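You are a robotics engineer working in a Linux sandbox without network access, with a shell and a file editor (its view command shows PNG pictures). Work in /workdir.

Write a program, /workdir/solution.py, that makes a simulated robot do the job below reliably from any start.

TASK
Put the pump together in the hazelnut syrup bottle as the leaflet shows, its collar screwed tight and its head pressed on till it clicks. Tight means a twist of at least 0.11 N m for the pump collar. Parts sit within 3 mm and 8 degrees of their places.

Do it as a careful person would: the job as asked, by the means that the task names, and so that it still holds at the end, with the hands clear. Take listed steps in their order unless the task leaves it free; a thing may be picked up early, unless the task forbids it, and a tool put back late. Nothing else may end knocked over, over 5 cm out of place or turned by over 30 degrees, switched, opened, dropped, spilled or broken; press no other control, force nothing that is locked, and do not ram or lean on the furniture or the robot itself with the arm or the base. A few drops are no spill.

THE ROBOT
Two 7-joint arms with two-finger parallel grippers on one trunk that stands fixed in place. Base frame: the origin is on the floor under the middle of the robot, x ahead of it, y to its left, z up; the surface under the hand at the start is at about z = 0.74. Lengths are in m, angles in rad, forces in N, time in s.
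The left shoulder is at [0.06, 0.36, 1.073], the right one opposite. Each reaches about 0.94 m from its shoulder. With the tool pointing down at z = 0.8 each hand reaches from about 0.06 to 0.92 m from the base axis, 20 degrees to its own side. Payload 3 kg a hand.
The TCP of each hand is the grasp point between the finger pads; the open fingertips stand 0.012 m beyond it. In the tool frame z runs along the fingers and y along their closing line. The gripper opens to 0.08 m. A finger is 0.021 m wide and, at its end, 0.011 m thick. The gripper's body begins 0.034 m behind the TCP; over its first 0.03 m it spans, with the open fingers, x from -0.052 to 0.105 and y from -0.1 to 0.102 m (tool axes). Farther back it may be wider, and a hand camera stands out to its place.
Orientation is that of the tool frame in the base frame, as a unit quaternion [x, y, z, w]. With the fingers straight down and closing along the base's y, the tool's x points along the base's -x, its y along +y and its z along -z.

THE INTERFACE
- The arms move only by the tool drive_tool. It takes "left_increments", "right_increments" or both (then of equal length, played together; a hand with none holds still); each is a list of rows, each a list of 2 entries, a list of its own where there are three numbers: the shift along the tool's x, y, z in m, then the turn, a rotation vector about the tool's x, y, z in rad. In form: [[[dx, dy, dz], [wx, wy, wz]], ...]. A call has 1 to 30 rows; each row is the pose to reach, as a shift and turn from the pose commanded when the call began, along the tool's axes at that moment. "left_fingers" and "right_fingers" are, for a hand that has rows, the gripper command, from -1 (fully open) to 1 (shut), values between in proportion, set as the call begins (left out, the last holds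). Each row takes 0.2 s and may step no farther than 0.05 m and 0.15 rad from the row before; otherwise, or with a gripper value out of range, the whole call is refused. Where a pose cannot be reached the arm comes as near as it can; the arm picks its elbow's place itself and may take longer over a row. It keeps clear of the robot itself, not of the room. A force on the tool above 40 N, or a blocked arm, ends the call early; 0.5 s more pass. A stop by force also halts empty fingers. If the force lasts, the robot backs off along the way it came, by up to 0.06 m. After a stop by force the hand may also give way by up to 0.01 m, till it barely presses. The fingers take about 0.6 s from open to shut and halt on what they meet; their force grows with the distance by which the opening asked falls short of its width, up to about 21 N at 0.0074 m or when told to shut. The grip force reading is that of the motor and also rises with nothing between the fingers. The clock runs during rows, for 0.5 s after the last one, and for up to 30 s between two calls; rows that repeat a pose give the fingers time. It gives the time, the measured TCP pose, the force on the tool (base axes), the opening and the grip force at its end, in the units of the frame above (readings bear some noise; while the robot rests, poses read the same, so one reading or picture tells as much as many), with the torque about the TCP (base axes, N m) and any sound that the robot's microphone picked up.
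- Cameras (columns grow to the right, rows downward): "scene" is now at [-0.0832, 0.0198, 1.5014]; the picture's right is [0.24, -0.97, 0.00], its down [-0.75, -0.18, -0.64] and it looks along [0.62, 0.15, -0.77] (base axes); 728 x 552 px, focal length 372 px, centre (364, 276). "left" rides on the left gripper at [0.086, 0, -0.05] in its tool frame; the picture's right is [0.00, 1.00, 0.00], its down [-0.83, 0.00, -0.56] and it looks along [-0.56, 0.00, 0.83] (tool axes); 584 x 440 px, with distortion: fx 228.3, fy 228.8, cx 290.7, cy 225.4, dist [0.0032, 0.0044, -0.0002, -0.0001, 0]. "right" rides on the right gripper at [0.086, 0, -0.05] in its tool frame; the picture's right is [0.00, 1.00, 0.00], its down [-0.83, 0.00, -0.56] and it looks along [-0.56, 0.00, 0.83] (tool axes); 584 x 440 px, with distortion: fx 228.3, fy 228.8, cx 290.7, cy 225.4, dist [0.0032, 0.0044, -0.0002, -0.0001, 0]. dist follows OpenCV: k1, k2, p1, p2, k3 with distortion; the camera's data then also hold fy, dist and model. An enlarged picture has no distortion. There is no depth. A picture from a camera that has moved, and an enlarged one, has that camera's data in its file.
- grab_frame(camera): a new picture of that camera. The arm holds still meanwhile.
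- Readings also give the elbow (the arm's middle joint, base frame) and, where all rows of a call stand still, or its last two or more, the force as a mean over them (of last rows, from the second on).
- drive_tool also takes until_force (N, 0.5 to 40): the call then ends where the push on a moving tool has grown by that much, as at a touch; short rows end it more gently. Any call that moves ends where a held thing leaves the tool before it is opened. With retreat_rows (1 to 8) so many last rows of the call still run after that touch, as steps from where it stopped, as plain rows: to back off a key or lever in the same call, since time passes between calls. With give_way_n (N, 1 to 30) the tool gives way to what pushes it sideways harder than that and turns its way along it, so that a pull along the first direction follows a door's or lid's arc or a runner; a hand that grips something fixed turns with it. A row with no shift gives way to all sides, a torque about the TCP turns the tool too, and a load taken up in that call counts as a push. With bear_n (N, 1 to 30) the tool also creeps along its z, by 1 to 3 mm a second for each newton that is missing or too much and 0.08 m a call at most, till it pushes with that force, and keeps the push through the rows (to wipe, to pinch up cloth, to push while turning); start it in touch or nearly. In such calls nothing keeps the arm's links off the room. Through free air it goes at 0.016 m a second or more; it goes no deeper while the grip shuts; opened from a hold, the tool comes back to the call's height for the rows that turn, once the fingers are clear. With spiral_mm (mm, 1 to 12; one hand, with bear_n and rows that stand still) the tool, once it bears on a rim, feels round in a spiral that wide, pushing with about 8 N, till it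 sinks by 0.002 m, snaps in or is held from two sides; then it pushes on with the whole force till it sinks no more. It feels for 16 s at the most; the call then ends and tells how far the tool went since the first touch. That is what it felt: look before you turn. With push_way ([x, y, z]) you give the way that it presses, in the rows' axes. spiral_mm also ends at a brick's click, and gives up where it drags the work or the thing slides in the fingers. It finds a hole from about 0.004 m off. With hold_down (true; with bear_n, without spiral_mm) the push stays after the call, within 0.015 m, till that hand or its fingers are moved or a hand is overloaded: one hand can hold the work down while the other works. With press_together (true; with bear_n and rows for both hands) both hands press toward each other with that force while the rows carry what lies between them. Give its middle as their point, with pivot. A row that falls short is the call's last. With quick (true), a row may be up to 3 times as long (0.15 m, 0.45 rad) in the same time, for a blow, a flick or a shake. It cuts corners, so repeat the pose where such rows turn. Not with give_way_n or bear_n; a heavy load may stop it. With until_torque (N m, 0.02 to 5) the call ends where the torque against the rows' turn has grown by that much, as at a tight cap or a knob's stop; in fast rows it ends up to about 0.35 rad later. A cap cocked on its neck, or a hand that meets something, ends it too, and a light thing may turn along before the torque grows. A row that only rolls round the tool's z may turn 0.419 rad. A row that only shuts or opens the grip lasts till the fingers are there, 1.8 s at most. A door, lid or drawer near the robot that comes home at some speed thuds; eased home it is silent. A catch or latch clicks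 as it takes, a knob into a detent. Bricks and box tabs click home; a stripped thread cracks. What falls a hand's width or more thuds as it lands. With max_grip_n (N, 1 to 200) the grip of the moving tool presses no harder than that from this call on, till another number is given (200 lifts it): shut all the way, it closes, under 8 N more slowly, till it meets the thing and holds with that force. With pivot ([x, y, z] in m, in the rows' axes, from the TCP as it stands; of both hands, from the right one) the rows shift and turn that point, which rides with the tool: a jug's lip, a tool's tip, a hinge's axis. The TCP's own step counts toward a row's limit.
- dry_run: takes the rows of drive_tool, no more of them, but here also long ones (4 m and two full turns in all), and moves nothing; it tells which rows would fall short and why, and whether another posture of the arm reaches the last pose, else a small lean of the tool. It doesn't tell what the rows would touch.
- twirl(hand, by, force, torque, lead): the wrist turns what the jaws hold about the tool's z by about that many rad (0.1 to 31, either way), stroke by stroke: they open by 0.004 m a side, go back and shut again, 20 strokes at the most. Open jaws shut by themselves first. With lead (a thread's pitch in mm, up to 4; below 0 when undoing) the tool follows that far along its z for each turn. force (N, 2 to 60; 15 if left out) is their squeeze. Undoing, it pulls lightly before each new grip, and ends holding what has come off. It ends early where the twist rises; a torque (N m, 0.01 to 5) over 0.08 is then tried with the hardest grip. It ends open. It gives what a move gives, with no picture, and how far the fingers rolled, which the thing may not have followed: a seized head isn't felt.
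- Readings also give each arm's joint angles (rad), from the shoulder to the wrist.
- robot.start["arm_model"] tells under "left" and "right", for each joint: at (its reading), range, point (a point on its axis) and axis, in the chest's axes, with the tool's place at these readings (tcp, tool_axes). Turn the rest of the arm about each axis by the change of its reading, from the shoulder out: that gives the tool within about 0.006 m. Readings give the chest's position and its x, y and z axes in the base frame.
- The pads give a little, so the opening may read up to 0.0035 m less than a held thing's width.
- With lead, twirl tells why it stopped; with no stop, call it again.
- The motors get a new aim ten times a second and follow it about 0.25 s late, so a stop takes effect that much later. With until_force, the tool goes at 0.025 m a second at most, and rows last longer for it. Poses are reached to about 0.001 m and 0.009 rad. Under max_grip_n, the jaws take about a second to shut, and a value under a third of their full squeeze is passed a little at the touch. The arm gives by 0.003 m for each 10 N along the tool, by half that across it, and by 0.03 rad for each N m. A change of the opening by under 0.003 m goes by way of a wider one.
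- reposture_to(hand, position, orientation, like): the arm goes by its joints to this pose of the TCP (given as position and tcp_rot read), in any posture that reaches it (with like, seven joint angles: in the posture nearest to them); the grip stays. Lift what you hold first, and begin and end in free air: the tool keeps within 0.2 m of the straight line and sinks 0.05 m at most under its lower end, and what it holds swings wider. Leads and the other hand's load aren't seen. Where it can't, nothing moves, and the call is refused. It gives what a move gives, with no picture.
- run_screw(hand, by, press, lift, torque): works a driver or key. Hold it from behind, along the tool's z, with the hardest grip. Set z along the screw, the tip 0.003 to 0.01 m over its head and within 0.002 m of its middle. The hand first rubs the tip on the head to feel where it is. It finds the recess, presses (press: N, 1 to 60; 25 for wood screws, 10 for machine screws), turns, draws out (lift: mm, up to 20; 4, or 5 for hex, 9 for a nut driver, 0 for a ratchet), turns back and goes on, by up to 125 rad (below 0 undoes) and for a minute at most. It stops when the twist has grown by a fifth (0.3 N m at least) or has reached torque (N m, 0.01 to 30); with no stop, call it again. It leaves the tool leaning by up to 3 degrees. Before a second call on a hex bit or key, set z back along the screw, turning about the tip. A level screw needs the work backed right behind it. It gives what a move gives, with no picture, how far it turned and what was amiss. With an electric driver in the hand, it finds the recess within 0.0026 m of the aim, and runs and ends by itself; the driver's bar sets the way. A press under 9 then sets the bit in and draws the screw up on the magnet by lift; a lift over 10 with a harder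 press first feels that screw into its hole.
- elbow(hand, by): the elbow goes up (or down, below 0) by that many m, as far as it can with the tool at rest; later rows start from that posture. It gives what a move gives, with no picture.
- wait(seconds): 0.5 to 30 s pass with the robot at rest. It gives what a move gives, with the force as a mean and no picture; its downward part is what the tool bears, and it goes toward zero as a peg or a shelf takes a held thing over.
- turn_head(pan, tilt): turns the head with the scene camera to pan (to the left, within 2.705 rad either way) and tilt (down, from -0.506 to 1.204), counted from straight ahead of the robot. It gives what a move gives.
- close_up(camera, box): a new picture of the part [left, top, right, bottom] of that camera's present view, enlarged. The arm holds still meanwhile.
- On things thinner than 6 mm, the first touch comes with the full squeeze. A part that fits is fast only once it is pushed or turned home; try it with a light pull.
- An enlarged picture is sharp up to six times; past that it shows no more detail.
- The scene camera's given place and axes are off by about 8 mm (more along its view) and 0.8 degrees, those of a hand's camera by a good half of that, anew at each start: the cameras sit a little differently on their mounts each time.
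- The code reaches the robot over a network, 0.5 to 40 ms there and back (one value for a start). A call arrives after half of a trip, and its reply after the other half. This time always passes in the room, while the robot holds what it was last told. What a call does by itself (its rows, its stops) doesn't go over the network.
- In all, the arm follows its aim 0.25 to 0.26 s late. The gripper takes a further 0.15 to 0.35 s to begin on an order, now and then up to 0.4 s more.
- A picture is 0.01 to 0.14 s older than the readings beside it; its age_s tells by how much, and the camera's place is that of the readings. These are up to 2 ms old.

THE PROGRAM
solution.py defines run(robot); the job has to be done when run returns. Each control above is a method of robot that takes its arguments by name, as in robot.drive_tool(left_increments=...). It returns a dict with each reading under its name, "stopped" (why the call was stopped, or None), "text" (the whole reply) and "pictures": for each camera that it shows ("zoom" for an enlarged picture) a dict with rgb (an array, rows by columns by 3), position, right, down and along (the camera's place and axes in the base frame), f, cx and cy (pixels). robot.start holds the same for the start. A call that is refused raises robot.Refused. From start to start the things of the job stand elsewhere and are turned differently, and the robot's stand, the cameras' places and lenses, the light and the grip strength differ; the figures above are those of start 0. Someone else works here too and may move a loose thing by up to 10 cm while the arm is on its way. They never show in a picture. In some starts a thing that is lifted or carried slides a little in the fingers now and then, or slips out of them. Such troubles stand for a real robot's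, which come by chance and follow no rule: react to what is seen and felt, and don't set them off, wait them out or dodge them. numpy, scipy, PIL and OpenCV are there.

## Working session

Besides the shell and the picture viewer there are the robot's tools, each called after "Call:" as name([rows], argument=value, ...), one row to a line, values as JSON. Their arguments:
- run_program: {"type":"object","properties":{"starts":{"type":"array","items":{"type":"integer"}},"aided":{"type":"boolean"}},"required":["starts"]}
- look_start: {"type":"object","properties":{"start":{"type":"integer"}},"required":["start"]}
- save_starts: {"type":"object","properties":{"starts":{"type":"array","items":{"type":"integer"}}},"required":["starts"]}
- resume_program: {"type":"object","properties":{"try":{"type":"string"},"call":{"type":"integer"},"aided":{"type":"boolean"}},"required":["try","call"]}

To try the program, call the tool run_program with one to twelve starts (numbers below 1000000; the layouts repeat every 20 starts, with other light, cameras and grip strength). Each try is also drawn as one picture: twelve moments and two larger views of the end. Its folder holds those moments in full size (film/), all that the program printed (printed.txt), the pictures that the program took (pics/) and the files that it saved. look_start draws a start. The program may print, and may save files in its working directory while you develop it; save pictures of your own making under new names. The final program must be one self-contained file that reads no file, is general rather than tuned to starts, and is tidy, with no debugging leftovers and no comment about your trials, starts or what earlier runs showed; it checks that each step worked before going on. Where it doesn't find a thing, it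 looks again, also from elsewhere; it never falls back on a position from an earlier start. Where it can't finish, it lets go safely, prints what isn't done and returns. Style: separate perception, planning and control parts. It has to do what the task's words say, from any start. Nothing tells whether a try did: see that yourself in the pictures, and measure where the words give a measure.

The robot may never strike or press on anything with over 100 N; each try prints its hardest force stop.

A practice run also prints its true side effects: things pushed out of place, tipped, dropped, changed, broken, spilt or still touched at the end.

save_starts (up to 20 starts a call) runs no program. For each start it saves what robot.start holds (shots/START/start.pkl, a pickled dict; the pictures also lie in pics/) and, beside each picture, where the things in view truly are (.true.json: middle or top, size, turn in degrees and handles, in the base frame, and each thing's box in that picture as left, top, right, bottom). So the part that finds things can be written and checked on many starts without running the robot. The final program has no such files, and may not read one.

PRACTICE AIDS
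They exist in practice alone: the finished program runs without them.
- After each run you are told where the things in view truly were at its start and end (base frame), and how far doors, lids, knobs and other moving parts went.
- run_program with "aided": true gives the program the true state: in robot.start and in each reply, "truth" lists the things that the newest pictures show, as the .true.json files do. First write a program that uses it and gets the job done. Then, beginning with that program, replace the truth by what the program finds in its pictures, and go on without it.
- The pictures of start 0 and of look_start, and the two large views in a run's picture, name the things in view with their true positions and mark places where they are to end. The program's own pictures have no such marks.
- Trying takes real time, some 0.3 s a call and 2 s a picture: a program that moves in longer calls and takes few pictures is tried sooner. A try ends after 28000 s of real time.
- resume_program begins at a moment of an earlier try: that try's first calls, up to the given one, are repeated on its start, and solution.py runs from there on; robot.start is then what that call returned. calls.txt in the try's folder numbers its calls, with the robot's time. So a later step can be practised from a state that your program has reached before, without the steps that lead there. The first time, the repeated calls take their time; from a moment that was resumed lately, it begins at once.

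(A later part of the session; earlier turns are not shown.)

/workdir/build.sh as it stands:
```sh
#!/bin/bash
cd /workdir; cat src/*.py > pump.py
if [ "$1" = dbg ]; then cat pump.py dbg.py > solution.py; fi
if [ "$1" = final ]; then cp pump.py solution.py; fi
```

```bash
cd /workdir; cat src/60_job.py; cat dbg.py
```

```text
# ======================================================================================
# The job
# ======================================================================================

GOES = 7
TIGHT = 0.145
VANTAGES = ((0.35, 0.17, 1.09, 0), (0.6, 0.24, 1.06, -70), (0.45, 0.2, 1.06, -35), (0.36, 0.32, 1.12, 20),
            (0.52, 0.22, 1.06, -100))


class Job:
    def __init__(self, robot):
        readings = dict(robot.start)
        self.hands = [Hand(robot, side, readings) for side in ("left", "right")]
        self.scene = Scene()
        self.worker = self.hands[0]
        self.released = None
        self.spout = None
        self.steps = [("find the things", self.get_ready)]
        self.steps += [(f"put in the {part.name}", partial(self.install, part)) for part in (BARREL, SPRING, PLUNGER)]
        self.steps += [("put on the collar", partial(self.install, COLLAR)), ("screw the collar tight", self.screw_down),
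                       ("find the label", self.find_label), ("press on the head", partial(self.install, HEAD))]

    def carry_out(self):
        while self.steps:
            name, step = self.steps[0]
            for go in range(GOES):
                try:
                    if go:
                        self.recover()
                    step()
                    break
                except (Setback, self.worker.robot.Refused) as setback:
                    print(f"Could not {name} yet: {setback}")
            else:
                return
            print(f"Done: {name}")
            self.steps.pop(0)

    def finish(self):
        """Sets down what is still held, takes the hands clear and tells what is left to do."""
        for hand in self.in_turn():
            for action in ([self.set_down] if hand.part else []) + [self.back_off, self.park]:
                try:
                    action(hand)
                except (Setback, hand.robot.Refused) as setback:
                    print(f"While clearing the {hand.side} hand: {setback}")
        print("Not done: " + ", ".join(name for name, _ in self.steps) if self.steps else "The pump is put together.")

    # Moving about and looking

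    def other(self, hand):
        return self.hands[hand is self.hands[0]]

    def in_turn(self):
        return [self.worker, self.other(self.worker)]

    def park(self, hand):
        if length(hand.stance.p - hand.rest.p) > 0.02:
            hand.travel(hand.rest, self.scene.room())

    def take_turn(self, hand):
        """Parks the other hand, so that this one has the table to itself."""
        self.park(self.other(hand))
        self.worker = hand

    def back_off(self, hand):
        """Opens fingers that carry nothing and rises clear of the loose things."""
        if hand.part and hand.width < 0.004:
            hand.part = hand.hold = None
        if not hand.part and hand.read("gripper_force") > 3:
            hand.let_go()
        hand.move(self.scene.room().route(hand.stance, hand.stance, hand.load)[0], step=GENTLE)

    def get_ready(self):
        for hand in self.hands:
            hand.go(hand.stance.at(np.maximum(hand.stance.p, hand.lookout.p * UP - [9, 9, 0])), hand.lookout)
            hand.ready_joints = hand.joints
        for hand in self.hands:
            if not hand.calibrate():
                hand.go(hand.lookout._replace(yaw=-30 * DEG * hand.sign))
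                hand.calibrate()
        self.search(SEARCH_ORDER, needed=(LEAFLET, STAND, BOTTLE))

    def search(self, things, needed):
        """Looks for the things, from one pair of vantage points after another till the needed ones are found."""
        for x, y, z, yaw in VANTAGES:
            for hand in self.in_turn():
                hand.travel(Stance(np.array([x, y * hand.sign, z]), yaw * DEG * hand.sign), self.scene.room())
                if not hand.part and hand.width < FULL_OPENING - 0.005:
                    hand.set_opening(FULL_OPENING)
            things = self.scene.survey(self.hands, things)
            if not set(things) & set(needed):
                return
        raise Setback("found no " + " and no ".join(thing.name for thing in things if thing in needed))

    def recover(self):
        for hand in self.in_turn():
            self.back_off(hand)
        away = self.scene.fitted + [hand.part for hand in self.hands] + [self.released]
        self.search([thing for thing in SEARCH_ORDER if thing not in away], needed=[BOTTLE])

    # Taking a part

    def install(self, part):
        if self.released is part:
            try:
                return self.confirm_seat(part)
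            except Setback:
                self.released = None
        hand = next((hand for hand in self.hands if hand.part), None) or self.fetch(part)
        if hand.hold.axis[2] > 0.7:
            hand = self.hand_over(hand)
        if not self.can_deliver(hand, part, hand.hold):
            self.set_down(hand)
            hand = self.fetch(part)
        self.insert(hand)
        self.confirm_seat(part)

    def can_deliver(self, hand, part, hold):
        room, foot = self.scene.room(), np.r_[self.scene.mouth[:2], self.scene.mouth[2] + 0.002]
        return any(hand.way_to(stance, room, 0.04, hand.lookout, hand.ready_joints, hold(part.shape.skin))
                   for stance in placings(hold, foot, 0, self.spout if part is HEAD else None))

    def choose_grasp(self, part):
        """The cheapest hand and grasp, if possible one that also gets the part to the bottle."""
        pose, bottle, second_best, verdicts = self.scene.poses[part], self.scene.poses[BOTTLE], None, {}
        for room in (self.scene.room(), self.scene.room(wary=False)):
            options = []
            for (cost, grasp), hand, laps in itertools.product(grasps(part, pose, room), self.hands, (-1, 0, 1)):
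                stance = grasp.stance._replace(yaw=grasp.stance.yaw + laps * math.tau)
                eye = (stance.raised(HOVER).tool @ hand.mount).p
                hidden = BOTTLE.shape.hides(bottle.local(pose(part.shape.core)), bottle.local(eye)).mean()
                across = -hand.sign * (pose.p[1] + bottle.p[1])
                if -4.6 < stance.yaw < 2.8:
                    options.append((cost + 3 * hidden + 0.25 * abs(stance.yaw) + 1.5 * across + 0.3 * (hand is not self.worker),
                                    hand, grasp._replace(stance=stance)))
            for _, hand, grasp in sorted(options, key=lambda option: option[0]):
                kind = (hand, round(upright_lean(grasp.hold), 1), part is HEAD and round(spout_yaw(grasp.hold, 0), 1))
                if verdicts.get(kind) is False and second_best:
                    continue
                if not hand.way_to(grasp.stance, room, grasp.opening, hand.lookout, hand.ready_joints):
                    continue
                if kind not in verdicts:
                    verdicts[kind] = (self.plan_hand_over(hand, part, grasp.hold) is not None if grasp.hold.axis[2] > 0.7
                                      else self.can_deliver(hand, part, grasp.hold))
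                if verdicts[kind]:
                    return hand, grasp, room
                second_best = second_best or (hand, grasp, room)
        if second_best is None:
            raise Setback(f"no hand can grip the {part.name} where it is")
        return second_best

    def fetch(self, part):
        """Picks the part up; gives the hand that holds it."""
        scene = self.scene
        if part not in scene.poses:
            self.search([part], needed=[part])
        hand, grasp, room = self.choose_grasp(part)
        self.take_turn(hand)
        hand.travel(room.route(grasp.stance, grasp.stance, hand.load)[0], room)
        scene.check_bottle_roughly(hand)
        hand.set_opening(grasp.opening)
        if stand_gap(scene.poses[STAND], grasp.stance.p) < 0.04 and part is not BARREL:
            scene.check_stand(hand)
        for reach in (8 * MM, 3 * MM):
            grasp = regrasp(part, scene.check_part(hand, part, reach), grasp)
            if scene.room(wary=False).hand_clearance(grasp.stance, grasp.opening) < -MM:
                raise Setback(f"there is no room for that grasp of the {part.name}")
            hand.go(hand.stance.at([*grasp.stance.p[:2], hand.stance.p[2]]))
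            hand.go(grasp.stance.raised(HOVER), until_force=5)
        hand.settle(grasp.stance.raised(HOVER - 0.01))
        hand.go(grasp.stance.raised(0.004), step=GENTLE, until_force=4)
        hand.move(grasp.stance, step=0.0015, until_force=4)
        hold = centred(hand.tool.inverse() @ grasp.stance.tool @ grasp.hold)
        if not hand.grip(grasp.width):
            hand.set_opening(max(grasp.opening, hand.width + 0.008))
            raise Setback(f"the fingers did not close on the {part.name}")
        hand.part, hand.hold = part, hold
        del scene.poses[part]
        hand.go(hand.stance.raised(0.07), step=GENTLE)
        return hand

    def plan_hand_over(self, giver, part, hold):
        """Stances in which the giver offers the part's top and the other hand, facing it, takes that."""
        taker, room = self.other(giver), self.scene.room()
        offer = Stance(np.array([0.45, 0.01 * giver.sign, 1.12]), math.pi / 2 * giver.sign,
                       wrap(upright_lean(hold) + math.pi / 2))
        if not giver.way_to(offer, room, 0.04, giver.lookout, giver.ready_joints):
            return None
        for _, grasp in sorted(takings(part, offer.tool @ hold, -offer.yaw), key=lambda option: option[0]):
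            if taker.way_to(backed(grasp.stance, 0.07), room, grasp.opening, taker.lookout, taker.ready_joints):
                return offer, grasp
        return None

    def hand_over(self, giver):
        """Passes a part held by its foot to the other hand, which takes it by its top."""
        part, taker, room = giver.part, self.other(giver), self.scene.room()
        self.take_turn(giver)
        plan = self.plan_hand_over(giver, part, giver.hold)
        if plan is None:
            raise Setback(f"the hands cannot meet with the {part.name}")
        giver.travel(plan[0], room)
        taker.set_opening(plan[1].opening)
        taker.travel(backed(plan[1].stance, 0.14), room)
        try:
            self.scene.check_hold(giver)
            pose = giver.tool @ giver.hold
            _, grasp = min(takings(part, pose, plan[1].stance.yaw), key=lambda option: abs(option[1].stance.roll - plan[1].stance.roll))
            taker.go(backed(grasp.stance, 0.05))
            taker.settle(backed(grasp.stance, 0.025))
            taker.go(grasp.stance, step=CREEP, until_force=4)
            if not taker.grip(grasp.width):
                taker.set_opening(grasp.opening)
                raise Setback(f"the other hand did not get hold of the {part.name}")
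            taker.part, taker.hold = part, centred(taker.tool.inverse() @ pose)
            giver.let_go()
            giver.go(backed(giver.stance, 0.04), backed(giver.stance, 0.16), step=2 * GENTLE)
        finally:
            taker.move(backed(taker.stance, 0.0 if taker.part else 0.14), step=2 * GENTLE)
        self.take_turn(taker)
        return taker

    def set_down(self, hand):
        """Stands the held part on a free spot of the table."""
        part, room = hand.part, self.scene.room()
        self.take_turn(hand)
        for spot in free_spots(room):
            for stance in placings(hand.hold, spot + 0.01 * UP, hand.stance.yaw):
                if hand.way_to(stance, room, hand.width + 0.014):
                    hand.travel(stance.raised(0.03), room)
                    self.scene.check_hold(hand)
                    hand.move(carrying(hand.hold, stance.yaw, spot - 0.002 * UP), step=CREEP, until_force=3)
                    self.scene.poses[part] = resting(part, about_z(heading((hand.tool @ hand.hold).R[:, 0])), spot, TABLE)
                    hand.let_go()
                    return self.back_off(hand)
        raise Setback(f"there is no place to set the {part.name} down")

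    # Putting a part in

    def insert(self, hand):
        """Carries the held part to the bottle, lowers it into its place and lets go."""
        scene, part = self.scene, hand.part
        self.take_turn(hand)
        room, spout = scene.room(), self.spout if part is HEAD else None
        options = placings(hand.hold, scene.mouth + 0.002 * UP, hand.stance.yaw, spout)
        stance = next((each for each in options if hand.way_to(each, room, 0.04)), None)
        if stance is None:
            hand.straighten(room)
            raise Setback(f"there is no way to the bottle with the {part.name}")
        yaw = stance.yaw
        if abs(stance.lean) > 35 * DEG:
            hand.travel(Stance(scene.mouth + 0.06 * UP, yaw), room)
            scene.check_mouth(hand)
        hand.travel(stance.raised(0.028), room)
        for _ in range(3):
            before = scene.mouth
            scene.check_hold(hand)
            scene.check_mouth(hand)
            if spout is not None:
                yaw += wrap(spout_yaw(hand.hold, spout) - yaw)
            if length(scene.mouth - before) < 0.004:
                break
            hand.go(carrying(hand.hold, yaw, scene.mouth + 0.03 * UP), step=GENTLE)
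        self.lower(hand, yaw)
        self.released, self.expected = part, hand.tool @ hand.hold
        hand.let_go()
        self.back_off(hand)

    def lower(self, hand, yaw):
        """Feels the part into the mouth, trying a little to either side where it meets the rim, and on to its place."""
        scene, part = self.scene, hand.part
        bottom = np.r_[scene.poses[BOTTLE].p[:2], release_height(part, hand.hold)]
        inside = {BARREL: 0.012, COLLAR: 0.036, HEAD: 0.0035}.get(part, 0.005)
        hand.go(carrying(hand.hold, yaw, scene.mouth + 0.02 * UP), step=GENTLE)
        for aside in ((0, 0), (1, 0), (-1, 0), (2, 0), (-2, 0), (0, 1), (0, -1)):
            mouth = scene.mouth + about_z(yaw) @ [*aside, 0] * 1.1 * MM
            hand.settle(carrying(hand.hold, yaw, mouth + (0.004 if part is not COLLAR else -0.022) * UP))
            if hand.move(carrying(hand.hold, yaw, mouth - inside * UP), step=0.002, until_force=3.5):
                break
            print("   rim", (hand.tool(hand.hold.p) - mouth) / MM)
        else:
            raise Setback(f"the {part.name} does not go in")
        if part is HEAD:
            return self.press_home(hand, yaw, np.r_[mouth[:2], bottom[2]])
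        if part is COLLAR:
            hand.move(carrying(hand.hold, yaw, bottom + 0.009 * UP), step=0.002, until_force=5)
        elif part is not BARREL:
            bottom[:2] = mouth[:2]
        if bottom[2] < hand.tool(hand.hold.p)[2] - 0.012:
            hand.move(carrying(hand.hold, yaw, bottom + 0.007 * UP), step=0.005, until_force=5)
        on_seat = bottom[2] < TABLE + part.seat + THREAD_DEPTH * (part is COLLAR) + 0.5 * MM
        hand.move(carrying(hand.hold, yaw, bottom - 0.002 * on_seat * UP), step=0.0015, until_force=4)
        short = hand.tool(hand.hold.p)[2] - bottom[2]
        print("   short", short / MM, hand.read("ft_force"))
        if short > 0.004:
            raise Setback(f"the {part.name} stops {short / MM:.0f} mm short of its place")

    def press_home(self, hand, yaw, seat):
        """Presses the head down in small steps till it clicks."""
        for depth in np.arange(0.005, -0.008, -0.0015):
            hand.move(carrying(hand.hold, yaw, seat + depth * UP), step=0.001, until_force=20)
            print("   press", depth, hand.tool(hand.hold.p)[2] - seat[2], hand.read("ft_force"), "snap" in hand.readings["text"])
            if any(sound in hand.readings["text"] for sound in ("snap", "click")):
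                return
            if hand.read("ft_force")[2] > 28:
                break
        raise Setback("the head did not click")

    def confirm_seat(self, part):
        """Looks whether the released part has come to its place."""
        scene, hand = self.scene, self.worker
        self.over_bottle(hand, 0.045)
        seat = scene.seat_of(part) + THREAD_DEPTH * (part is COLLAR) * UP
        if part is SPRING:
            hand.go(Stance(scene.mouth + [0, 0, 0.05] + about_z(hand.stance.yaw) @ [0.06, 0, 0], hand.stance.yaw))
            hand.close_view([scene.mouth], 0.02)
            pose = Pose(seat)
        else:
            rotation = about_z(heading(self.expected.R[:, 0])) if part is HEAD else np.eye(3)
            pose = scene.check_seat(hand, part, Pose(seat, rotation), np.arange(-0.006, 0.015, 0.001))
        if pose is None or length(pose.p - seat) > 0.004 or pose.tilt > 7 * DEG:
            raise Setback(f"the {part.name} is not in its place")
        scene.poses[part] = Pose(np.r_[pose.p[:2], pose.p[2] if part is COLLAR else seat[2]], pose.R)
        scene.fitted.append(part)
        self.released = None

    def over_bottle(self, hand, height):
        """Brings the open hand over the bottle, pointing down, so far above the pump."""
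        self.take_turn(hand)
        room, top = self.scene.room(), TABLE + (self.released.seat + self.released.shape.height if self.released else 0)
        place = np.r_[self.scene.mouth[:2], max(top, self.scene.mouth[2]) + height]
        for yaw in sorted(hand.stance.yaw + span(math.pi, 30 * DEG), key=lambda yaw: abs(yaw - hand.stance.yaw)):
            if hand.way_to(Stance(place, yaw), room, hand.width):
                break
        else:
            yaw = 0.0
        hand.travel(Stance(place, yaw), room)
        if hand.width < 0.045:
            hand.set_opening(0.05)

    # Screwing the collar down

    def screw_down(self):
        scene, hand = self.scene, self.worker
        self.over_bottle(hand, 0.025)
        height = scene.poses[COLLAR].p[2] + COLLAR.from_top.limit + FINGERTIP + MM
        seated = TABLE + COLLAR.seat + COLLAR.from_top.limit + FINGERTIP + MM
        for stroke in range(10):
            self.grip_collar(hand, height)
            room_to_turn = hand.joints[6] - hand.arm.limits[6, 0] - 0.35
            stalled = self.turn_collar(hand, room_to_turn, seated, 10 if stroke == 0 else 22)
            home = hand.stance.p[2] < seated + 0.0025
            tight = stalled and home and self.tighten(hand)
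            if stalled and not home:
                hand.drive([((0, 0, 0), (0, 0, -0.2 * k)) for k in range(1, 1 + min(10, int(hand.spare_turn(1) / 0.2)))] or np.zeros((1, 2, 3)), bear_n=5)
            hand.stay(4, bear_n=1)
            hand.set_opening(0.044)
            height = hand.stance.p[2] + 0.5 * MM
            print("   stroke", stroke, stalled, (height - seated) / MM)
            if tight:
                break
        else:
            raise Setback("the collar does not get tight")
        self.back_off(hand)
        scene.poses[COLLAR] = Pose(np.r_[scene.poses[COLLAR].p[:2], TABLE + COLLAR.seat])
        pose = scene.check_seat(hand, COLLAR, scene.poses[COLLAR], np.arange(-0.003, 0.012, 0.001))
        if pose is None or pose.p[2] > TABLE + COLLAR.seat + 0.003:
            raise Setback("the collar is not screwed home")

    def grip_collar(self, hand, height):
        """Winds the wrist back, centres the fingers on the bottle and shuts them on the collar."""
        yaw = hand.stance.yaw + hand.spare_turn(1)
        hand.go(Stance(hand.stance.p, yaw))
        self.scene.check_bottle(hand, 3 * MM)
        for rise in (0, 0.002):
            goal = Stance(np.r_[self.scene.poses[BOTTLE].p[:2], height + rise], yaw)
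            hand.go(goal.at([*goal.p[:2], hand.stance.p[2]]), goal, step=GENTLE, until_force=5)
            hand.settle(goal)
            if hand.grip(COLLAR.from_top.width):
                return
            hand.set_opening(0.044)
        raise Setback("the fingers did not close on the collar")

    @staticmethod
    def turn_collar(hand, angle, seated, push):
        """Turns the collar clockwise, slowly near its seat; tells whether it stalled."""
        hand.stay(3, bear_n=push)
        while angle > 0.3:
            far = (hand.stance.p[2] + 0.3 * MM * push - seated - 0.0015) / THREAD_PITCH * math.tau
            far = (hand.stance.p[2] - seated - 0.001) / THREAD_PITCH * math.tau
            step, part = (0.3, min(far, angle)) if far > 0.9 else (0.1, min(3.0, angle))
            rows = [((0, 0, 0), (0, 0, step * k)) for k in range(1, 1 + int(part / step + 1e-6))]
            goal = hand.stance._replace(yaw=hand.stance.yaw - step * len(rows))
            done = hand.drive(rows, near=hand.stance.towards(goal, 1, 0.5), bear_n=push, until_torque=0.09)
            print("   turn", len(rows), step, (hand.stance.p[2] - seated) / MM, hand.read("ft_force"), hand.read("ft_torque"), hand.readings["stopped"])
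            if not done:
                return True
            angle -= step * len(rows)
        return False

    @staticmethod
    def tighten(hand):
        """Bears the bottle down so that it keeps still, and turns on in small steps till the twist is enough."""
        hand.stay(4, bear_n=27)
        for _ in range(7):
            if hand.spare_turn(-1) < -0.2:
                break
            hand.drive([((0, 0, 0), (0, 0, angle)) for angle in (0.03, 0.06, 0.06)], bear_n=27)
            twist = hand.twist(2)
            print("   twist", twist, hand.read("ft_force"))
            if twist > TIGHT and (twist + 2 * hand.twist(4)) / 3 > TIGHT:
                return True
        return False

    def find_label(self):
        """Looks at the bottle from several sides, to learn which way the spout is to point."""
        hand, evidence = self.worker, 0
        self.over_bottle(hand, 0.045)
        first = hand.stance.yaw
        yaws = np.linspace(first - hand.spare_turn(-1), first + hand.spare_turn(1), 5)
        for yaw in yaws:
            hand.go(hand.stance._replace(yaw=yaw))
            self.scene.check_bottle(hand, 3 * MM)
            evidence = evidence + label_evidence(hand.whole_view(), self.scene.poses[BOTTLE])
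            self.spout, certainty = label_heading(evidence)
            print("   label", self.spout / DEG, certainty)


def run(robot):
    job = Job(robot)
    try:
        job.carry_out()
    finally:
        job.finish()


# ---------------- development hooks (not part of the final program) ----------------
import time as _time
np.set_printoptions(precision=2, suppress=True, linewidth=200)
_T = {}; _N = [0]; _t0 = _time.time(); _job = [None]
_NAMES = {BOTTLE: 'hazelnut syrup bottle', STAND: 'drying stand', BARREL: 'pump barrel', SPRING: 'pump spring', PLUNGER: 'pump plunger', COLLAR: 'pump collar', HEAD: 'pump head'}
class _Spy:
    def __init__(s, robot): s._r = robot; s.start = robot.start; s.Refused = robot.Refused; s.n = 0
    def __getattr__(s, k):
        f = getattr(s._r, k)
        def g(**a):
            r = f(**a); s.n += 1; s.t = r.get('time_s', getattr(s, 't', 0))
            for t in r.get('truth') or []: _T[t['name']] = dict(t, n=s.n)
            h = [l for l in r['text'].split('\n') if 'heard' in l]
            if h: print('      [%d]' % s.n, h)
            if r.get('stopped'): print('      [%d] stopped:' % s.n, r['stopped'][:150])
            return r
        return g
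def _err(thing, pose):
    t = _T.get(_NAMES.get(thing))
    if not t or t['n'] < _job[0].spy.n - 1: return 'at %s' % (pose.p * 1000).round(1)
    lo, hi = thing.shape.skin.min(0), thing.shape.skin.max(0)
    c = pose((lo + hi) / 2)
    return 'err %s tilt %.1f/%s true %s' % ((c - t['centre']) * 1000, pose.tilt / DEG, t['tilt'], t['centre'])
def _save(view, items, tag):
    im = cv2.resize(view.rgb, None, fx=1.5, fy=1.5, interpolation=cv2.INTER_CUBIC)
    for shape, pose, screens in items:
        for u, v in (view.project(outline(view, shape, pose, 0.8 * MM, screens)[0]) + 0.5) * 1.5 - 0.5:
            if abs(u) < 1e4 and abs(v) < 1e4: cv2.circle(im, (int(round(u)), int(round(v))), 1, (255, 255, 0), -1)
    cv2.imwrite('dbg_%04d_%s.jpg' % (_job[0].spy.n, tag), im[::-1, ::-1, ::-1], [1, 80])
_track, _find_hold, _identify = track, find_hold, identify
_quiet = [False]
import pickle as _pickle
def _keep(kind, view, *args):
    v = {k: getattr(view, k) for k in ('size', 'focal', 'centre', 'distortion', 'opening')}
    v.update(rgb=cv2.imencode('.png', view.rgb)[1], tool=tuple(view.tool), camera=tuple(view.camera))
    with open('looks.pkl', 'ab') as f: _pickle.dump((kind, _job[0].spy.n, v, args, {k: t for k, t in _T.items() if t['n'] >= _job[0].spy.n - 1}), f)
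_SHAPES = {t.shape: t.name for t in SEARCH_ORDER}
def track(view, thing, pose, screens, reach, *a, **k):
    m = _track(view, thing, pose, screens, reach, *a, **k)
    if not _quiet[0]:
        print('    [%d] track %s su %.2f vi %.2f moved %s %s' % (_job[0].spy.n, thing.name, m.support, m.visible, (m.pose.p - pose.p) * 1000, _err(thing, m.pose)))
        _save(view, [(thing.shape, m.pose, screens)], thing.name.split()[-1])
        _keep('track', view, thing.name, tuple(pose), [(_SHAPES[s], tuple(p)) for s, p in screens], reach, a, k)
    return m
def find_hold(view, part, hold):
    m = _find_hold(view, part, hold); hand = [h for h in _job[0].hands if h.part][0]
    print('    [%d] hold %s su %.2f vi %.2f moved %s pitch %.1f w %.1f %s' % (_job[0].spy.n, part.name, m.support, m.visible, (m.pose.p - hold.p) * 1000, wrap(upright_lean(m.pose) - upright_lean(hold)) / DEG, hand.width * 1000, _err(part, hand.tool @ m.pose)))
    _save(view, [(part.shape, m.pose, [])], 'hold'); _keep('hold', view, part.name, tuple(hold), tuple(hand.tool))
    return m
def identify(views, thing, point, known):
    _quiet[0] = True; c, p = _identify(views, thing, point, known); _quiet[0] = False
    print('    [%d] identify %s near %s credit %.2f %s' % (_job[0].spy.n, thing.name, point[:2] * 1000, c, _err(thing, p) if p else ''))
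    return c, p
def _wrap(name, show=None):
    f = getattr(Job, name)
    def g(self, *a):
        print('  [%d t=%.0f real=%.0f] %s %s' % (self.spy.n, getattr(self.spy, 't', 0), _time.time() - _t0, name, [getattr(x, 'name', getattr(x, 'side', '')) for x in a]))
        r = f(self, *a)
        if show: print('     ->', show(r))
        return r
    setattr(Job, name, g)
_wrap('choose_grasp', lambda r: '%s p %s yaw %.0f lean %.0f open %.0f' % (r[0].side, r[1].stance.p * 1000, r[1].stance.yaw / DEG, r[1].stance.lean / DEG, r[1].opening * 1000))
for _n in ('insert', 'hand_over', 'set_down', 'recover', 'confirm_seat', 'screw_down', 'find_label', 'finish'): _wrap(_n)
def run(robot):
    import traceback
    spy = _Spy(robot); job = _job[0] = Job(spy); job.spy = spy
    try:
        job.carry_out()
    except Exception:
        print(traceback.format_exc())
    job.finish()
```

```bash
cd /workdir; ./build.sh dbg; cat dev.py t16.py; ls runs | tail -5; ls start0/pics
```

```text
import pickle,glob,json,sys,time
from pump import *
from PIL import Image
from mont import mont
np.set_printoptions(precision=4,suppress=True,linewidth=200)
CAM_P=np.array([0.0863,0,-0.0507]); CAM_R=np.column_stack([[0,1,0],unit([-0.8269,0,-0.5623]),unit([-0.5623,0,0.8269])])
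NOM=Pose(CAM_P,CAM_R)
def campose(pic):
    U,_,V=np.linalg.svd(np.column_stack([pic['right'],pic['down'],pic['along']])); return Pose(np.array(pic['position'],float),U@V)
def view_of(pic,mount,opening=0.08,whole=None): return View(pic,campose(pic)@NOM.inverse(),mount,opening,whole)
def truth_pose(t):
    n=t['name']; yaw=t['yaw']*DEG-math.pi/2; c=np.array(t['centre'],float)
    if t['tilt']>20: return None
    if 'head' in n: c=c-0.0195*np.array([math.cos(yaw),math.sin(yaw),0])
    c[2]=t['foot_top_z'][0]; return Pose(c,about_z(yaw))
def overlay(view,items,k=2,crop=None,im=None):
    im=cv2.resize(view.rgb,None,fx=k,fy=k,interpolation=cv2.INTER_CUBIC)
    allp=[]
    for it in items:
        shape,pose=it[:2]; P=view.project(outline(view,shape,pose,0.7*MM,it[2] if len(it)>2 else ())[0]); allp.append(P)
        for u,v in (P+0.5)*k-0.5:
            if abs(u)<1e4 and abs(v)<1e4: cv2.circle(im,(int(round(u)),int(round(v))),1 if k>2 else 0,(255,255,0),-1)
    if crop and allp and len(np.vstack(allp)):
        P=np.vstack(allp)*k; c=(P.min(0)+P.max(0))/2; h=max(np.ptp(P,axis=0).max()*crop/2,30)
        im=cv2.getRectSubPix(im,(int(2*h),int(2*h)),tuple(map(float,c)))
    return im

M=pickle.load(open('/workdir/data/mounts.pkl','rb'))
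NAMES={BOTTLE:'hazelnut syrup bottle',STAND:'drying stand',BARREL:'pump barrel',SPRING:'pump spring',PLUNGER:'pump plunger',COLLAR:'pump collar',HEAD:'pump head',LEAFLET:'pump leaflet'}
def load(s): return pickle.load(open('/workdir/data/s%d.pkl'%s,'rb'))
def true_pose(thing,T):
    t=T[NAMES[thing]]; c=np.array(t['centre'],float); yaw=t['yaw']*DEG; z=t['foot_top_z'][0]
    if thing is LEAFLET: return Pose(c,about_z(yaw))
    if thing is STAND: R=about_z(yaw); return Pose(np.r_[c[:2],z]-R[:,0]*0.078,R)
    if t['tilt']<20: return truth_pose(t)
    if t['tilt']>160:
        R=about_z(yaw+math.pi/2)@turn([math.pi,0,0]); return Pose(np.r_[c[:2],t['foot_top_z'][1]]-(0.0195*R[:,0] if thing is HEAD else 0),R)
    return Pose(c,np.eye(3)*np.nan)
from dev import *
class R:
    Refused=RuntimeError
for s in range(20+int(sys.argv[1]),40,2):
    d=load(s); T=d['truth']; r=R(); r.start=d['start']; job=Job(r); sc=job.scene; t0=time.time()
    V={side:view_of(d['wide'][side]['pictures'][side],M[s][side]) for side in('left','right')}
    p=seeds(LEAFLET,list(V.values()),{},1)[0][1]; sc.poses[LEAFLET]=Pose(p((0.01,0,0)),p.R)
    for th in SEARCH_ORDER[1:]:
        p=true_pose(th,T)
        if np.isnan(p.R).any():
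            z=view_of(d['zoom']['left'][NAMES[th]],M[s]['left'],whole=V['left']); p=identify([z],th,p.p,sc.poses)[1]
        sc.poses[th]=p
    spout=heading(sc.poses[BOTTLE].R[:,0]); sc.put_bottle(sc.poses[BOTTLE])
    for h in job.hands:
        h.ready_joints=h.arm.follow(h.joints,[h.stance,h.stance.at([*h.stance.p[:2],1.09]),h.lookout],sc.room(),0.08)
    out=[]
    for part in PARTS:
        if part is HEAD: job.spout=spout
        try:
            h,g,room=job.choose_grasp(part); job.worker=h
            ok=job.plan_hand_over(h,part,g.hold) is not None if g.hold.axis[2]>0.7 else job.can_deliver(h,part,g.hold)
            out.append('%s %s y%4.0f l%3.0f o%2.0f c%2.0f%s'%(part.name[:3],h.side[0],g.stance.yaw/DEG,g.stance.lean/DEG,(g.opening-g.width)*1000,room.hand_clearance(g.stance,g.opening)*1000,'' if ok else ' RELAY'))
        except Setback as e: out.append(str(e))
        sc.poses[part]=Pose(sc.seat_of(part)); sc.fitted.append(part)
    print(s,' | '.join(out),'%.0fs'%(time.time()-t0),flush=True)
017_start35
017_start36
017_start37
017_start38
017_start39
000_left.json
000_left.png
000_right.json
000_right.png
000_scene.json
000_scene.png
```

View /workdir/start0/pics/000_scene.png

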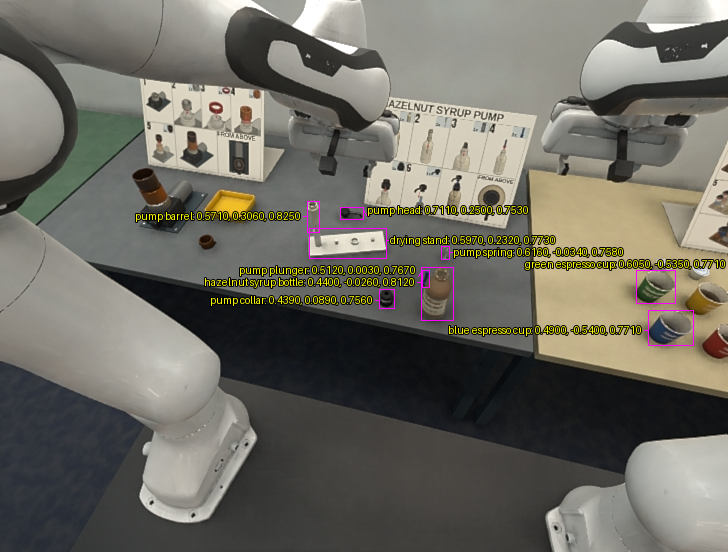

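Call:
run_program(starts=[23,24], aided=true)

```text
start 23: the program ran to its end; ended at 357 s after 330 calls; force stops 1, the hardest at 40 N; side effects: none; picture: runs/018_start23/film.png
truly, at the start (base frame, m): hazelnut syrup bottle middle [0.504, -0.141, 0.812], turned 47.0 degrees; pump barrel middle [0.449, 0.127, 0.825], turned -101.0 degrees; pump spring middle [0.339, -0.033, 0.758], turned 17.0 degrees; pump plunger middle [0.333, -0.139, 0.767], turned 126.0 degrees; pump collar middle [0.531, 0.092, 0.756], turned -128.0 degrees; pump head middle [0.558, -0.013, 0.753], turned 125.0 degrees; pump leaflet middle [0.726, -0.165, 0.873], turned -88.0 degrees; drying stand middle [0.435, 0.051, 0.773], turned -101.0 degrees; scrap tray middle [0.51, 0.46, 0.754], turned -90.0 degrees
truly, at the end (base frame, m): hazelnut syrup bottle middle [0.485, -0.106, 0.812], turned 30.0 degrees; pump barrel middle [0.484, -0.105, 0.824], turned -118.0 degrees; pump plunger middle [0.484, -0.106, 0.906], turned 121.0 degrees; pump collar middle [0.485, -0.106, 0.894], turned -141.0 degrees; pump head middle [0.558, -0.013, 0.753], turned 125.0 degrees; bean funnel middle [0.43, 0.63, 0.873], turned -90.0 degrees; pump leaflet middle [0.726, -0.165, 0.873], turned -88.0 degrees; drying stand middle [0.435, 0.051, 0.773], turned -101.0 degrees; worn burr middle [0.36, 0.46, 0.752], turned -70.0 degrees; scrap tray middle [0.51, 0.46, 0.754], turned -90.0 degrees
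, -0.125, 0.812]
    [273] track bottle su 0.10 vi 0.63 moved [-4.03  5.9   0.01] err [  1.63 -10.01   0.76] tilt 0.8/0 true [0.498, -0.125, 0.812]
    [275] identify bottle near [ 495. -125.] credit 0.42 err [-0.99 -1.12  0.75] tilt 0.5/0 true [0.498, -0.125, 0.812]
    [277] identify bottle near [ 495. -125.] credit 0.46 err [-1.17 -0.95  0.72] tilt 0.0/0 true [0.498, -0.125, 0.812]
    [278] track head su 0.73 vi 1.00 moved [-1.58  0.34 -0.09] err [-1.51  0.45 -0.7 ] tilt 0.6/0 true [0.558, -0.013, 0.753]
  [278 t=303 real=560] screw_down []
    [282] track bottle su 0.88 vi 0.55 moved [ 1.72 -0.11 -0.06] err [ 0.4  -1.15  0.69] tilt 0.1/0 true [0.498, -0.125, 0.812]
   turn 8 0.3 10.299999999999976 [-2.8  1.6  8.4] [-0.01  0.16 -0.03] None
   stroke 0 False 10.89999999999991
    [294] track bottle su 0.78 vi 0.58 moved [ 0.11  1.22 -0.07] err [-0.38  0.18  0.68] tilt 0.0/0 true [0.499, -0.125, 0.812]
   turn 16 0.3 10.199999999999987 [-4.1 -1.5 19.1] [-0.12  0.08  0.01] None
   stroke 1 False 10.79999999999992
    [308] track bottle su 0.70 vi 0.59 moved [ 0.21  0.64 -0.05] err [-0.26  0.82  0.7 ] tilt 0.1/0 true [0.499, -0.125, 0.812]
   turn 17 0.3 10.299999999999976 [-1.2  2.  18.4] [ 0.19  0.25 -0.01] None
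   stroke 2 False 10.699999999999932
    [319] track bottle su 0.06 vi 0.59 moved [-1.95  2.44 -0.04] err [ 6.93 -8.68 -1.29] tilt 0.1/4 true [0.49, -0.113, 0.814]
Could not screw the collar tight yet: the bottle is not where it was
  [319 t=350 real=636] recover []
      [323] stopped: stopped (right hand): the force on the tool passed its limit at 40 N (the readings are from after the stop); the commanded pose is now the measured on
Could not screw the collar tight yet: the right hand has no way to its goal
  [323 t=356 real=645] recover []
Could not screw the collar tight yet: row 1 steps farther than a row can; nothing moved
  [323 t=356 real=646] recover []
Could not screw the collar tight yet: row 1 steps farther than a row can; nothing moved
  [323 t=356 real=647] recover []
Could not screw the collar tight yet: row 1 steps farther than a row can; nothing moved
  [323 t=356 real=647] recover []
Could not screw the collar tight yet: row 1 steps farther than a row can; nothing moved
  [323 t=356 real=647] finish []
While clearing the right hand: row 1 steps farther than a row can; nothing moved
While clearing the right hand: row 1 steps farther than a row can; nothing moved
Not done: screw the collar tight, find the label, press on the head

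start 24: the program ran to its end; ended at 788 s after 731 calls; force stops 1, the hardest at 40 N; side effects: none; picture: runs/018_start24/film.png
truly, at the start (base frame, m): hazelnut syrup bottle middle [0.455, -0.155, 0.812], turned 175.0 degrees; pump barrel middle [0.53, 0.108, 0.825], turned -90.0 degrees; pump spring middle [0.483, 0.008, 0.758], turned -4.0 degrees; pump plunger middle [0.325, 0.026, 0.767], turned 144.0 degrees; pump collar middle [0.334, -0.096, 0.756], turned 15.0 degrees; pump head middle [0.621, 0.049, 0.753], turned 111.0 degrees; drying stand middle [0.53, 0.03, 0.773], turned -90.0 degrees; pump leaflet middle [0.818, -0.071, 0.873], turned -91.0 degrees; blue espresso cup middle [0.39, -0.69, 0.771], turned -85.0 degrees; green espresso cup middle [0.505, -0.685, 0.771], turned -110.0 degrees
truly, at the end (base frame, m): hazelnut syrup bottle middle [0.448, -0.143, 0.812], turned 157.0 degrees; pump barrel middle [0.448, -0.142, 0.824], turned -114.0 degrees; pump plunger middle [0.448, -0.143, 0.906], turned 125.0 degrees; pump collar middle [0.448, -0.143, 0.888], turned 64.0 degrees; pump head middle [0.621, 0.049, 0.753], turned 111.0 degrees; bean funnel middle [0.48, 0.63, 0.873], turned -90.0 degrees; blue espresso cup middle [0.39, -0.69, 0.771], turned -85.0 degrees; worn burr middle [0.41, 0.46, 0.752], turned -70.0 degrees; green espresso cup middle [0.505, -0.685, 0.771], turned -110.0 degrees
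err [ 0.22 -0.71  0.66] tilt 0.0/0 true [0.448, -0.142, 0.812]
   turn 8 0.3 10.599999999999943 [-0.6  1.5  8.3] [-0.02  0.09 -0.01] None
   stroke 0 False 10.299999999999864
    [617] track bottle su 0.68 vi 0.59 moved [ 0.26  0.7  -0.03] err [-0.49  0.01  0.72] tilt 0.0/0 true [0.449, -0.142, 0.812]
   turn 16 0.3 8.099999999999996 [-4.  -1.1 20.1] [-0.02  0.07  0.05] None
   stroke 1 False 7.299999999999862
    [631] track bottle su 0.65 vi 0.60 moved [ 0.13  0.24 -0.01] err [-0.4   0.26  0.74] tilt 0.0/0 true [0.449, -0.142, 0.812]
   turn 16 0.3 6.099999999999994 [-2.7 -0.6 23. ] [0.2  0.21 0.01] None
   stroke 2 False 6.999999999999895
    [642] track bottle su 0.72 vi 0.59 moved [-1.41  0.91 -0.04] err [0.31 0.12 0.71] tilt 0.1/0 true [0.447, -0.141, 0.812]
   turn 17 0.3 7.099999999999995 [-2.5  1.9 19.7] [ 0.12  0.04 -0.02] None
   stroke 3 False 7.799999999999918
    [656] track bottle su 0.71 vi 0.60 moved [ 0.96 -1.41 -0.06] err [0.31 0.78 0.69] tilt 0.1/0 true [0.448, -0.143, 0.812]
Could not screw the collar tight yet: the right hand fell short
  [660 t=704 real=1291] recover []
    [671] track drying stand su 0.91 vi 1.00 moved [-1.45  0.66  0.84] err [-1.7   0.37  6.05] tilt 0.6/0 true [0.53, 0.03, 0.773]
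    [672] track bottle su 0.61 vi 0.65 moved [-2.18  2.86 -0.05] err [-1.44  2.75  0.7 ] tilt 0.8/0 true [0.448, -0.143, 0.812]
    [673] track head su 0.77 vi 1.00 moved [-1.03  1.07 -0.1 ] err [-1.42  0.9  -0.69] tilt 0.8/0 true [0.621, 0.049, 0.753]
  [673 t=717 real=1308] screw_down []
    [677] track bottle su 0.91 vi 0.55 moved [ 0.37 -0.22 -0.08] err [0.5  0.42 0.67] tilt 0.1/0 true [0.448, -0.143, 0.812]
Could not screw the collar tight yet: the fingers did not close on the collar
  [695 t=744 real=1330] recover []
    [704] track drying stand su 0.90 vi 1.00 moved [-1.67  1.39  1.01] err [-1.67  1.01  6.03] tilt 0.8/0 true [0.53, 0.03, 0.773]
    [705] track bottle su 0.56 vi 0.66 moved [-2.58  3.05 -0.09] err [-1.68  3.26  0.65] tilt 0.3/0 true [0.448, -0.143, 0.812]
    [706] track head su 0.76 vi 1.00 moved [-1.5   1.68 -0.09] err [-1.94  1.54 -0.62] tilt 0.6/0 true [0.621, 0.049, 0.753]
  [706 t=754 real=1347] screw_down []
    [710] track bottle su 0.93 vi 0.55 moved [-0.2  -0.66 -0.05] err [ 0.33 -0.17  0.7 ] tilt 0.0/0 true [0.448, -0.143, 0.812]
Could not screw the collar tight yet: the fingers did not close on the collar
  [728 t=782 real=1368] finish []
Not done: screw the collar tight, find the label, press on the head
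```

```bash
cd /workdir; cut -c1-220 runs/018_start23/printed.txt | head -150
```

```text
    [25] track drying stand su 0.86 vi 1.00 moved [2.85 2.92 0.48] err [-0.69 -0.24  6.32] tilt 0.8/0 true [0.435, 0.051, 0.773]
    [26] track drying stand su 0.86 vi 1.00 moved [ 2.96  1.5  -0.66] err [-0.65 -1.04  6.34] tilt 1.3/0 true [0.435, 0.051, 0.773]
    [28] identify bottle near [ 500. -140.] credit 0.71 err [-1.38 -0.47  0.76] tilt 0.5/0 true [0.504, -0.141, 0.812]
    [30] identify barrel near [447.96 126.5 ] credit 0.64 err [-0.72  0.55  0.1 ] tilt 0.9/0 true [0.449, 0.127, 0.825]
    [32] identify head near [540. -30.] credit 0.71 err [-0.02  0.18 -0.54] tilt 0.4/0 true [0.558, -0.013, 0.753]
    [34] identify collar near [520.  85.] credit 0.81 err [-0.86 -0.53  0.69] tilt 0.3/0 true [0.531, 0.092, 0.756]
    [36] identify plunger near [ 330. -130.] credit 0.86 err [ 0.22 -0.54  0.03] tilt 0.2/0 true [0.333, -0.139, 0.767]
    [38] identify spring near [340. -30.] credit 0.51 err [ 0.26 -0.54 -0.01] tilt 0.6/0 true [0.339, -0.033, 0.758]
Done: find the things
  [38 t=17 real=78] choose_grasp ['barrel']
     -> left p [449.48 127.47 901.75] yaw 0 lean 0 open 37
    [44] track barrel su 0.58 vi 0.84 moved [-0.36 -0.31  0.17] err [-1.    0.3   0.27] tilt 1.0/0 true [0.449, 0.127, 0.825]
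    [47] track barrel su 0.76 vi 0.84 moved [-1.2   0.1   0.36] err [-1.48  0.41  0.61] tilt 1.5/0 true [0.449, 0.127, 0.825]
  [58 t=57 real=111] insert ['left']
    [60] hold barrel su 0.80 vi 0.83 moved [-2.48 -0.19 -1.91] pitch -2.3 w 19.6 err [-2.13  0.4   2.12] tilt 2.2/1 true [0.504, -0.144, 0.987]
    [61] track bottle su 0.73 vi 1.00 moved [ 0.99  0.14 -0.02] err [-0.95 -0.47  0.73] tilt 0.1/0 true [0.504, -0.141, 0.812]
      [69] stopped: stopped in row 6 (left hand): the force on the tool changed by as much as was asked; the commanded pose now lies on the row's line, as far along as th
   short 2.6654963369244777 [-0.9  0.2  0.3]
  [72 t=77 real=145] confirm_seat ['barrel']
    [76] track bottle su 0.68 vi 1.00 moved [ 0.63  0.12 -0.08] err [-0.43 -0.32  0.67] tilt 0.0/0 true [0.504, -0.141, 0.812]
    [77] track barrel su 0.81 vi 0.54 moved [ 0.41 -0.08  2.02] err [-0.88 -0.36  2.01] tilt 0.7/0 true [0.504, -0.141, 0.824]
Done: put in the barrel
  [77 t=80 real=152] choose_grasp ['spring']
     -> right p [339.13 -33.65 773.32] yaw -30 lean 0 open 31
    [84] track spring su 0.71 vi 1.00 moved [-0.28  0.98  0.01] err [0.15 0.44 0.  ] tilt 0.4/0 true [0.339, -0.033, 0.758]
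    [87] track spring su 0.62 vi 1.00 moved [ 0.45 -0.75  0.  ] err [ 0.58 -0.1   0.  ] tilt 0.3/0 true [0.339, -0.033, 0.758]
  [98 t=113 real=196] insert ['right']
    [100] hold spring su 0.60 vi 0.95 moved [-0.38 -0.04 -0.51] pitch -0.0 w 14.1 err [ 0.41 -0.69  0.22] tilt 0.4/0 true [0.502, -0.141, 0.946]
    [101] track bottle su 0.82 vi 0.75 moved [-0.26 -0.38 -0.04] err [-0.63 -0.68  0.71] tilt 0.0/0 true [0.504, -0.141, 0.812]
    [102] track barrel su 0.62 vi 0.54 moved [ 2.87 -1.55  0.34] err [ 1.2  -1.77  0.32] tilt 1.2/0 true [0.504, -0.141, 0.824]
   short 0.18330074001227104 [ 0.3 -0.2  0.1]
  [113 t=128 real=227] confirm_seat ['spring']
Done: put in the spring
  [118 t=132 real=234] choose_grasp ['plunger']
     -> right p [ 333.26 -139.6   789.12] yaw 0 lean -15 open 26
    [123] track plunger su 0.96 vi 1.00 moved [-0.1   0.15  0.08] err [ 0.13 -0.27  0.1 ] tilt 0.2/0 true [0.333, -0.139, 0.767]
    [126] track plunger su 0.95 vi 1.00 moved [0.34 0.43 0.24] err [0.46 0.12 0.34] tilt 0.1/0 true [0.333, -0.139, 0.767]
  [137 t=155 real=266] insert ['right']
    [139] hold plunger su 0.96 vi 0.70 moved [ 0.21  0.49 -0.43] pitch 0.1 w 8.7 err [-0.2   0.06  1.  ] tilt 0.7/1 true [0.505, -0.142, 0.955]
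    [140] track bottle su 0.76 vi 0.77 moved [-0.06  0.66 -0.07] err [-0.74 -0.07  0.68] tilt 0.0/0 true [0.504, -0.141, 0.812]
    [141] track barrel su 0.58 vi 0.58 moved [-0.01 -0.19  0.37] err [ 1.86 -0.99  0.68] tilt 1.5/0 true [0.503, -0.141, 0.824]
      [149] stopped: stopped in row 7 (right hand): the force on the tool changed by as much as was asked; the commanded pose now lies on the row's line, as far along as t
   short 0.900197799682867 [-0.1 -0.1 -0.1]
  [152 t=169 real=297] confirm_seat ['plunger']
    [156] track bottle su 0.75 vi 0.73 moved [ 0.04  0.11 -0.06] err [-0.73 -0.03  0.69] tilt 0.1/0 true [0.504, -0.141, 0.812]
    [157] track plunger su 0.94 vi 0.51 moved [ 0.42 -0.7   0.39] err [0.71 0.27 0.39] tilt 0.2/0 true [0.503, -0.142, 0.906]
Done: put in the plunger
  [157 t=173 real=304] choose_grasp ['collar']
     -> right p [530.22  91.49 772.84] yaw 0 lean 0 open 45
    [162] track collar su 0.62 vi 1.00 moved [ 0.03 -0.08  0.17] err [-0.63 -0.58  0.85] tilt 1.0/0 true [0.531, 0.092, 0.756]
    [165] track collar su 0.71 vi 1.00 moved [ 0.03 -0.07  0.41] err [-0.51 -0.62  1.26] tilt 1.3/0 true [0.531, 0.092, 0.756]
  [174 t=197 real=334] insert ['right']
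    [176] hold collar su 0.81 vi 0.72 moved [ 0.52  0.09 -0.65] pitch -1.0 w 27.4 err [-1.12 -0.11  1.3 ] tilt 0.4/0 true [0.503, -0.141, 0.978]
    [177] track bottle su 0.71 vi 0.77 moved [-0.24 -0.53 -0.05] err [-0.93 -0.49  0.7 ] tilt 0.0/0 true [0.504, -0.141, 0.812]
    [178] track plunger su 0.99 vi 0.51 moved [-2.65 -0.02  0.17] err [-0.56 -0.23  0.12] tilt 3.4/0 true [0.503, -0.142, 0.906]
      [184] stopped: stopped in row 2 (right hand): the force on the tool changed by as much as was asked; the commanded pose now lies on the row's line, as far along as t
   short 8.199543805873732 [-0.4 -0.6 -0.1]
Could not put on the collar yet: the collar stops 8 mm short of its place
  [184 t=208 real=362] recover []
    [193] track drying stand su 0.89 vi 1.00 moved [-0.29  1.15  0.97] err [-0.88 -0.48  6.19] tilt 0.9/0 true [0.435, 0.051, 0.773]
    [194] track bottle su 0.58 vi 0.81 moved [-0.76  1.64 -0.01] err [-1.49  1.17  0.74] tilt 0.1/0 true [0.504, -0.141, 0.812]
    [195] track head su 0.77 vi 1.00 moved [-0.23 -0.38 -0.08] err [-0.18 -0.25 -0.68] tilt 0.6/0 true [0.558, -0.013, 0.753]
  [195 t=218 real=391] insert ['right']
    [198] hold collar su 0.81 vi 0.72 moved [ 0.06  0.01 -0.03] pitch 0.1 w 27.4 err [-1.22 -0.1   1.34] tilt 0.3/1 true [0.505, -0.143, 0.977]
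    [199] track bottle su 0.74 vi 0.73 moved [-0.14  0.06 -0.03] err [-1.02 -0.44  0.72] tilt 0.0/0 true [0.504, -0.141, 0.812]
    [200] track plunger su 1.00 vi 0.51 moved [-1.5  -0.02  0.17] err [-1.4  -0.07  0.23] tilt 5.1/0 true [0.503, -0.142, 0.906]
      [208] stopped: stopped in row 7 (right hand): the force on the tool changed by as much as was asked; the commanded pose now lies on the row's line, as far along as t
   short 1.8452375487015837 [-1.  -0.9 -0.3]
  [211 t=239 real=433] confirm_seat ['collar']
    [215] track bottle su 0.62 vi 0.79 moved [-1.1   0.59 -0.04] err [-1.26  0.14  0.71] tilt 0.1/0 true [0.503, -0.141, 0.812]
    [216] track collar su 0.89 vi 0.89 moved [-0.82 -0.01  2.32] err [-2.13  0.15  2.82] tilt 0.5/0 true [0.503, -0.141, 0.896]
Done: put on the collar
  [216 t=242 real=439] screw_down []
    [219] track bottle su 0.92 vi 0.55 moved [ 0.64 -0.51 -0.07] err [-0.57 -0.42  0.68] tilt 0.1/0 true [0.503, -0.141, 0.812]
   turn 8 0.3 10.099999999999998 [-1.2  1.4  7.4] [-0.1   0.14  0.01] None
   stroke 0 False 11.199999999999877
    [233] track bottle su 0.88 vi 0.58 moved [1.16 1.42 0.01] err [-0.32  0.06  0.76] tilt 0.0/0 true [0.504, -0.14, 0.812]
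   turn 16 0.3 10.599999999999943 [-3.3 -2.9 21.6] [-0.09  0.13  0.  ] None
   stroke 1 False 10.89999999999991
    [247] track bottle su 0.73 vi 0.58 moved [-0.38  0.   -0.08] err [0.35 0.16 0.67] tilt 0.1/0 true [0.503, -0.14, 0.812]
   turn 17 0.3 9.799999999999919 [-2.2  5.  18.1] [ 0.57  0.45 -0.04] None
   stroke 2 False 9.999999999999897
    [260] track bottle su 0.11 vi 0.62 moved [-3.41  3.36 -0.  ] err [-0.23 -9.37 -0.25] tilt 0.2/2 true [0.5, -0.127, 0.813]
Could not screw the collar tight yet: the bottle is not where it was
  [260 t=287 real=526] recover []
    [271] track drying stand su 0.83 vi 1.00 moved [-0.78  0.76  0.18] err [-1.6  -0.34  6.36] tilt 1.0/0 true [0.435, 0.051, 0.773]
    [272] track bottle su 0.25 vi 0.69 moved [ 2.49  4.49 -0.  ] err [  8.22 -10.52   0.75] tilt 0.4/0 true [0.498, -0.125, 0.812]
    [273] track bottle su 0.10 vi 0.63 moved [-4.03  5.9   0.01] err [  1.63 -10.01   0.76] tilt 0.8/0 true [0.498, -0.125, 0.812]
    [275] identify bottle near [ 495. -125.] credit 0.42 err [-0.99 -1.12  0.75] tilt 0.5/0 true [0.498, -0.125, 0.812]
    [277] identify bottle near [ 495. -125.] credit 0.46 err [-1.17 -0.95  0.72] tilt 0.0/0 true [0.498, -0.125, 0.812]
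    [278] track head su 0.73 vi 1.00 moved [-1.58  0.34 -0.09] err [-1.51  0.45 -0.7 ] tilt 0.6/0 true [0.558, -0.013, 0.753]
  [278 t=303 real=560] screw_down []
    [282] track bottle su 0.88 vi 0.55 moved [ 1.72 -0.11 -0.06] err [ 0.4  -1.15  0.69] tilt 0.1/0 true [0.498, -0.125, 0.812]
   turn 8 0.3 10.299999999999976 [-2.8  1.6  8.4] [-0.01  0.16 -0.03] None
   stroke 0 False 10.89999999999991
    [294] track bottle su 0.78 vi 0.58 moved [ 0.11  1.22 -0.07] err [-0.38  0.18  0.68] tilt 0.0/0 true [0.499, -0.125, 0.812]
   turn 16 0.3 10.199999999999987 [-4.1 -1.5 19.1] [-0.12  0.08  0.01] None
   stroke 1 False 10.79999999999992
    [308] track bottle su 0.70 vi 0.59 moved [ 0.21  0.64 -0.05] err [-0.26  0.82  0.7 ] tilt 0.1/0 true [0.499, -0.125, 0.812]
   turn 17 0.3 10.299999999999976 [-1.2  2.  18.4] [ 0.19  0.25 -0.01] None
   stroke 2 False 10.699999999999932
    [319] track bottle su 0.06 vi 0.59 moved [-1.95  2.44 -0.04] err [ 6.93 -8.68 -1.29] tilt 0.1/4 true [0.49, -0.113, 0.814]
Could not screw the collar tight yet: the bottle is not where it was
  [319 t=350 real=636] recover []
      [323] stopped: stopped (right hand): the force on the tool passed its limit at 40 N (the readings are from after the stop); the commanded pose is now the measured on
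Could not screw the collar tight yet: the right hand has no way to its goal
  [323 t=356 real=645] recover []
Could not screw the collar tight yet: row 1 steps farther than a row can; nothing moved
  [323 t=356 real=646] recover []
Could not screw the collar tight yet: row 1 steps farther than a row can; nothing moved
  [323 t=356 real=647] recover []
Could not screw the collar tight yet: row 1 steps farther than a row can; nothing moved
  [323 t=356 real=647] recover []
Could not screw the collar tight yet: row 1 steps farther than a row can; nothing moved
  [323 t=356 real=647] finish []
While clearing the right hand: row 1 steps farther than a row can; nothing moved
While clearing the right hand: row 1 steps farther than a row can; nothing moved
Not done: screw the collar tight, find the label, press on the head
```

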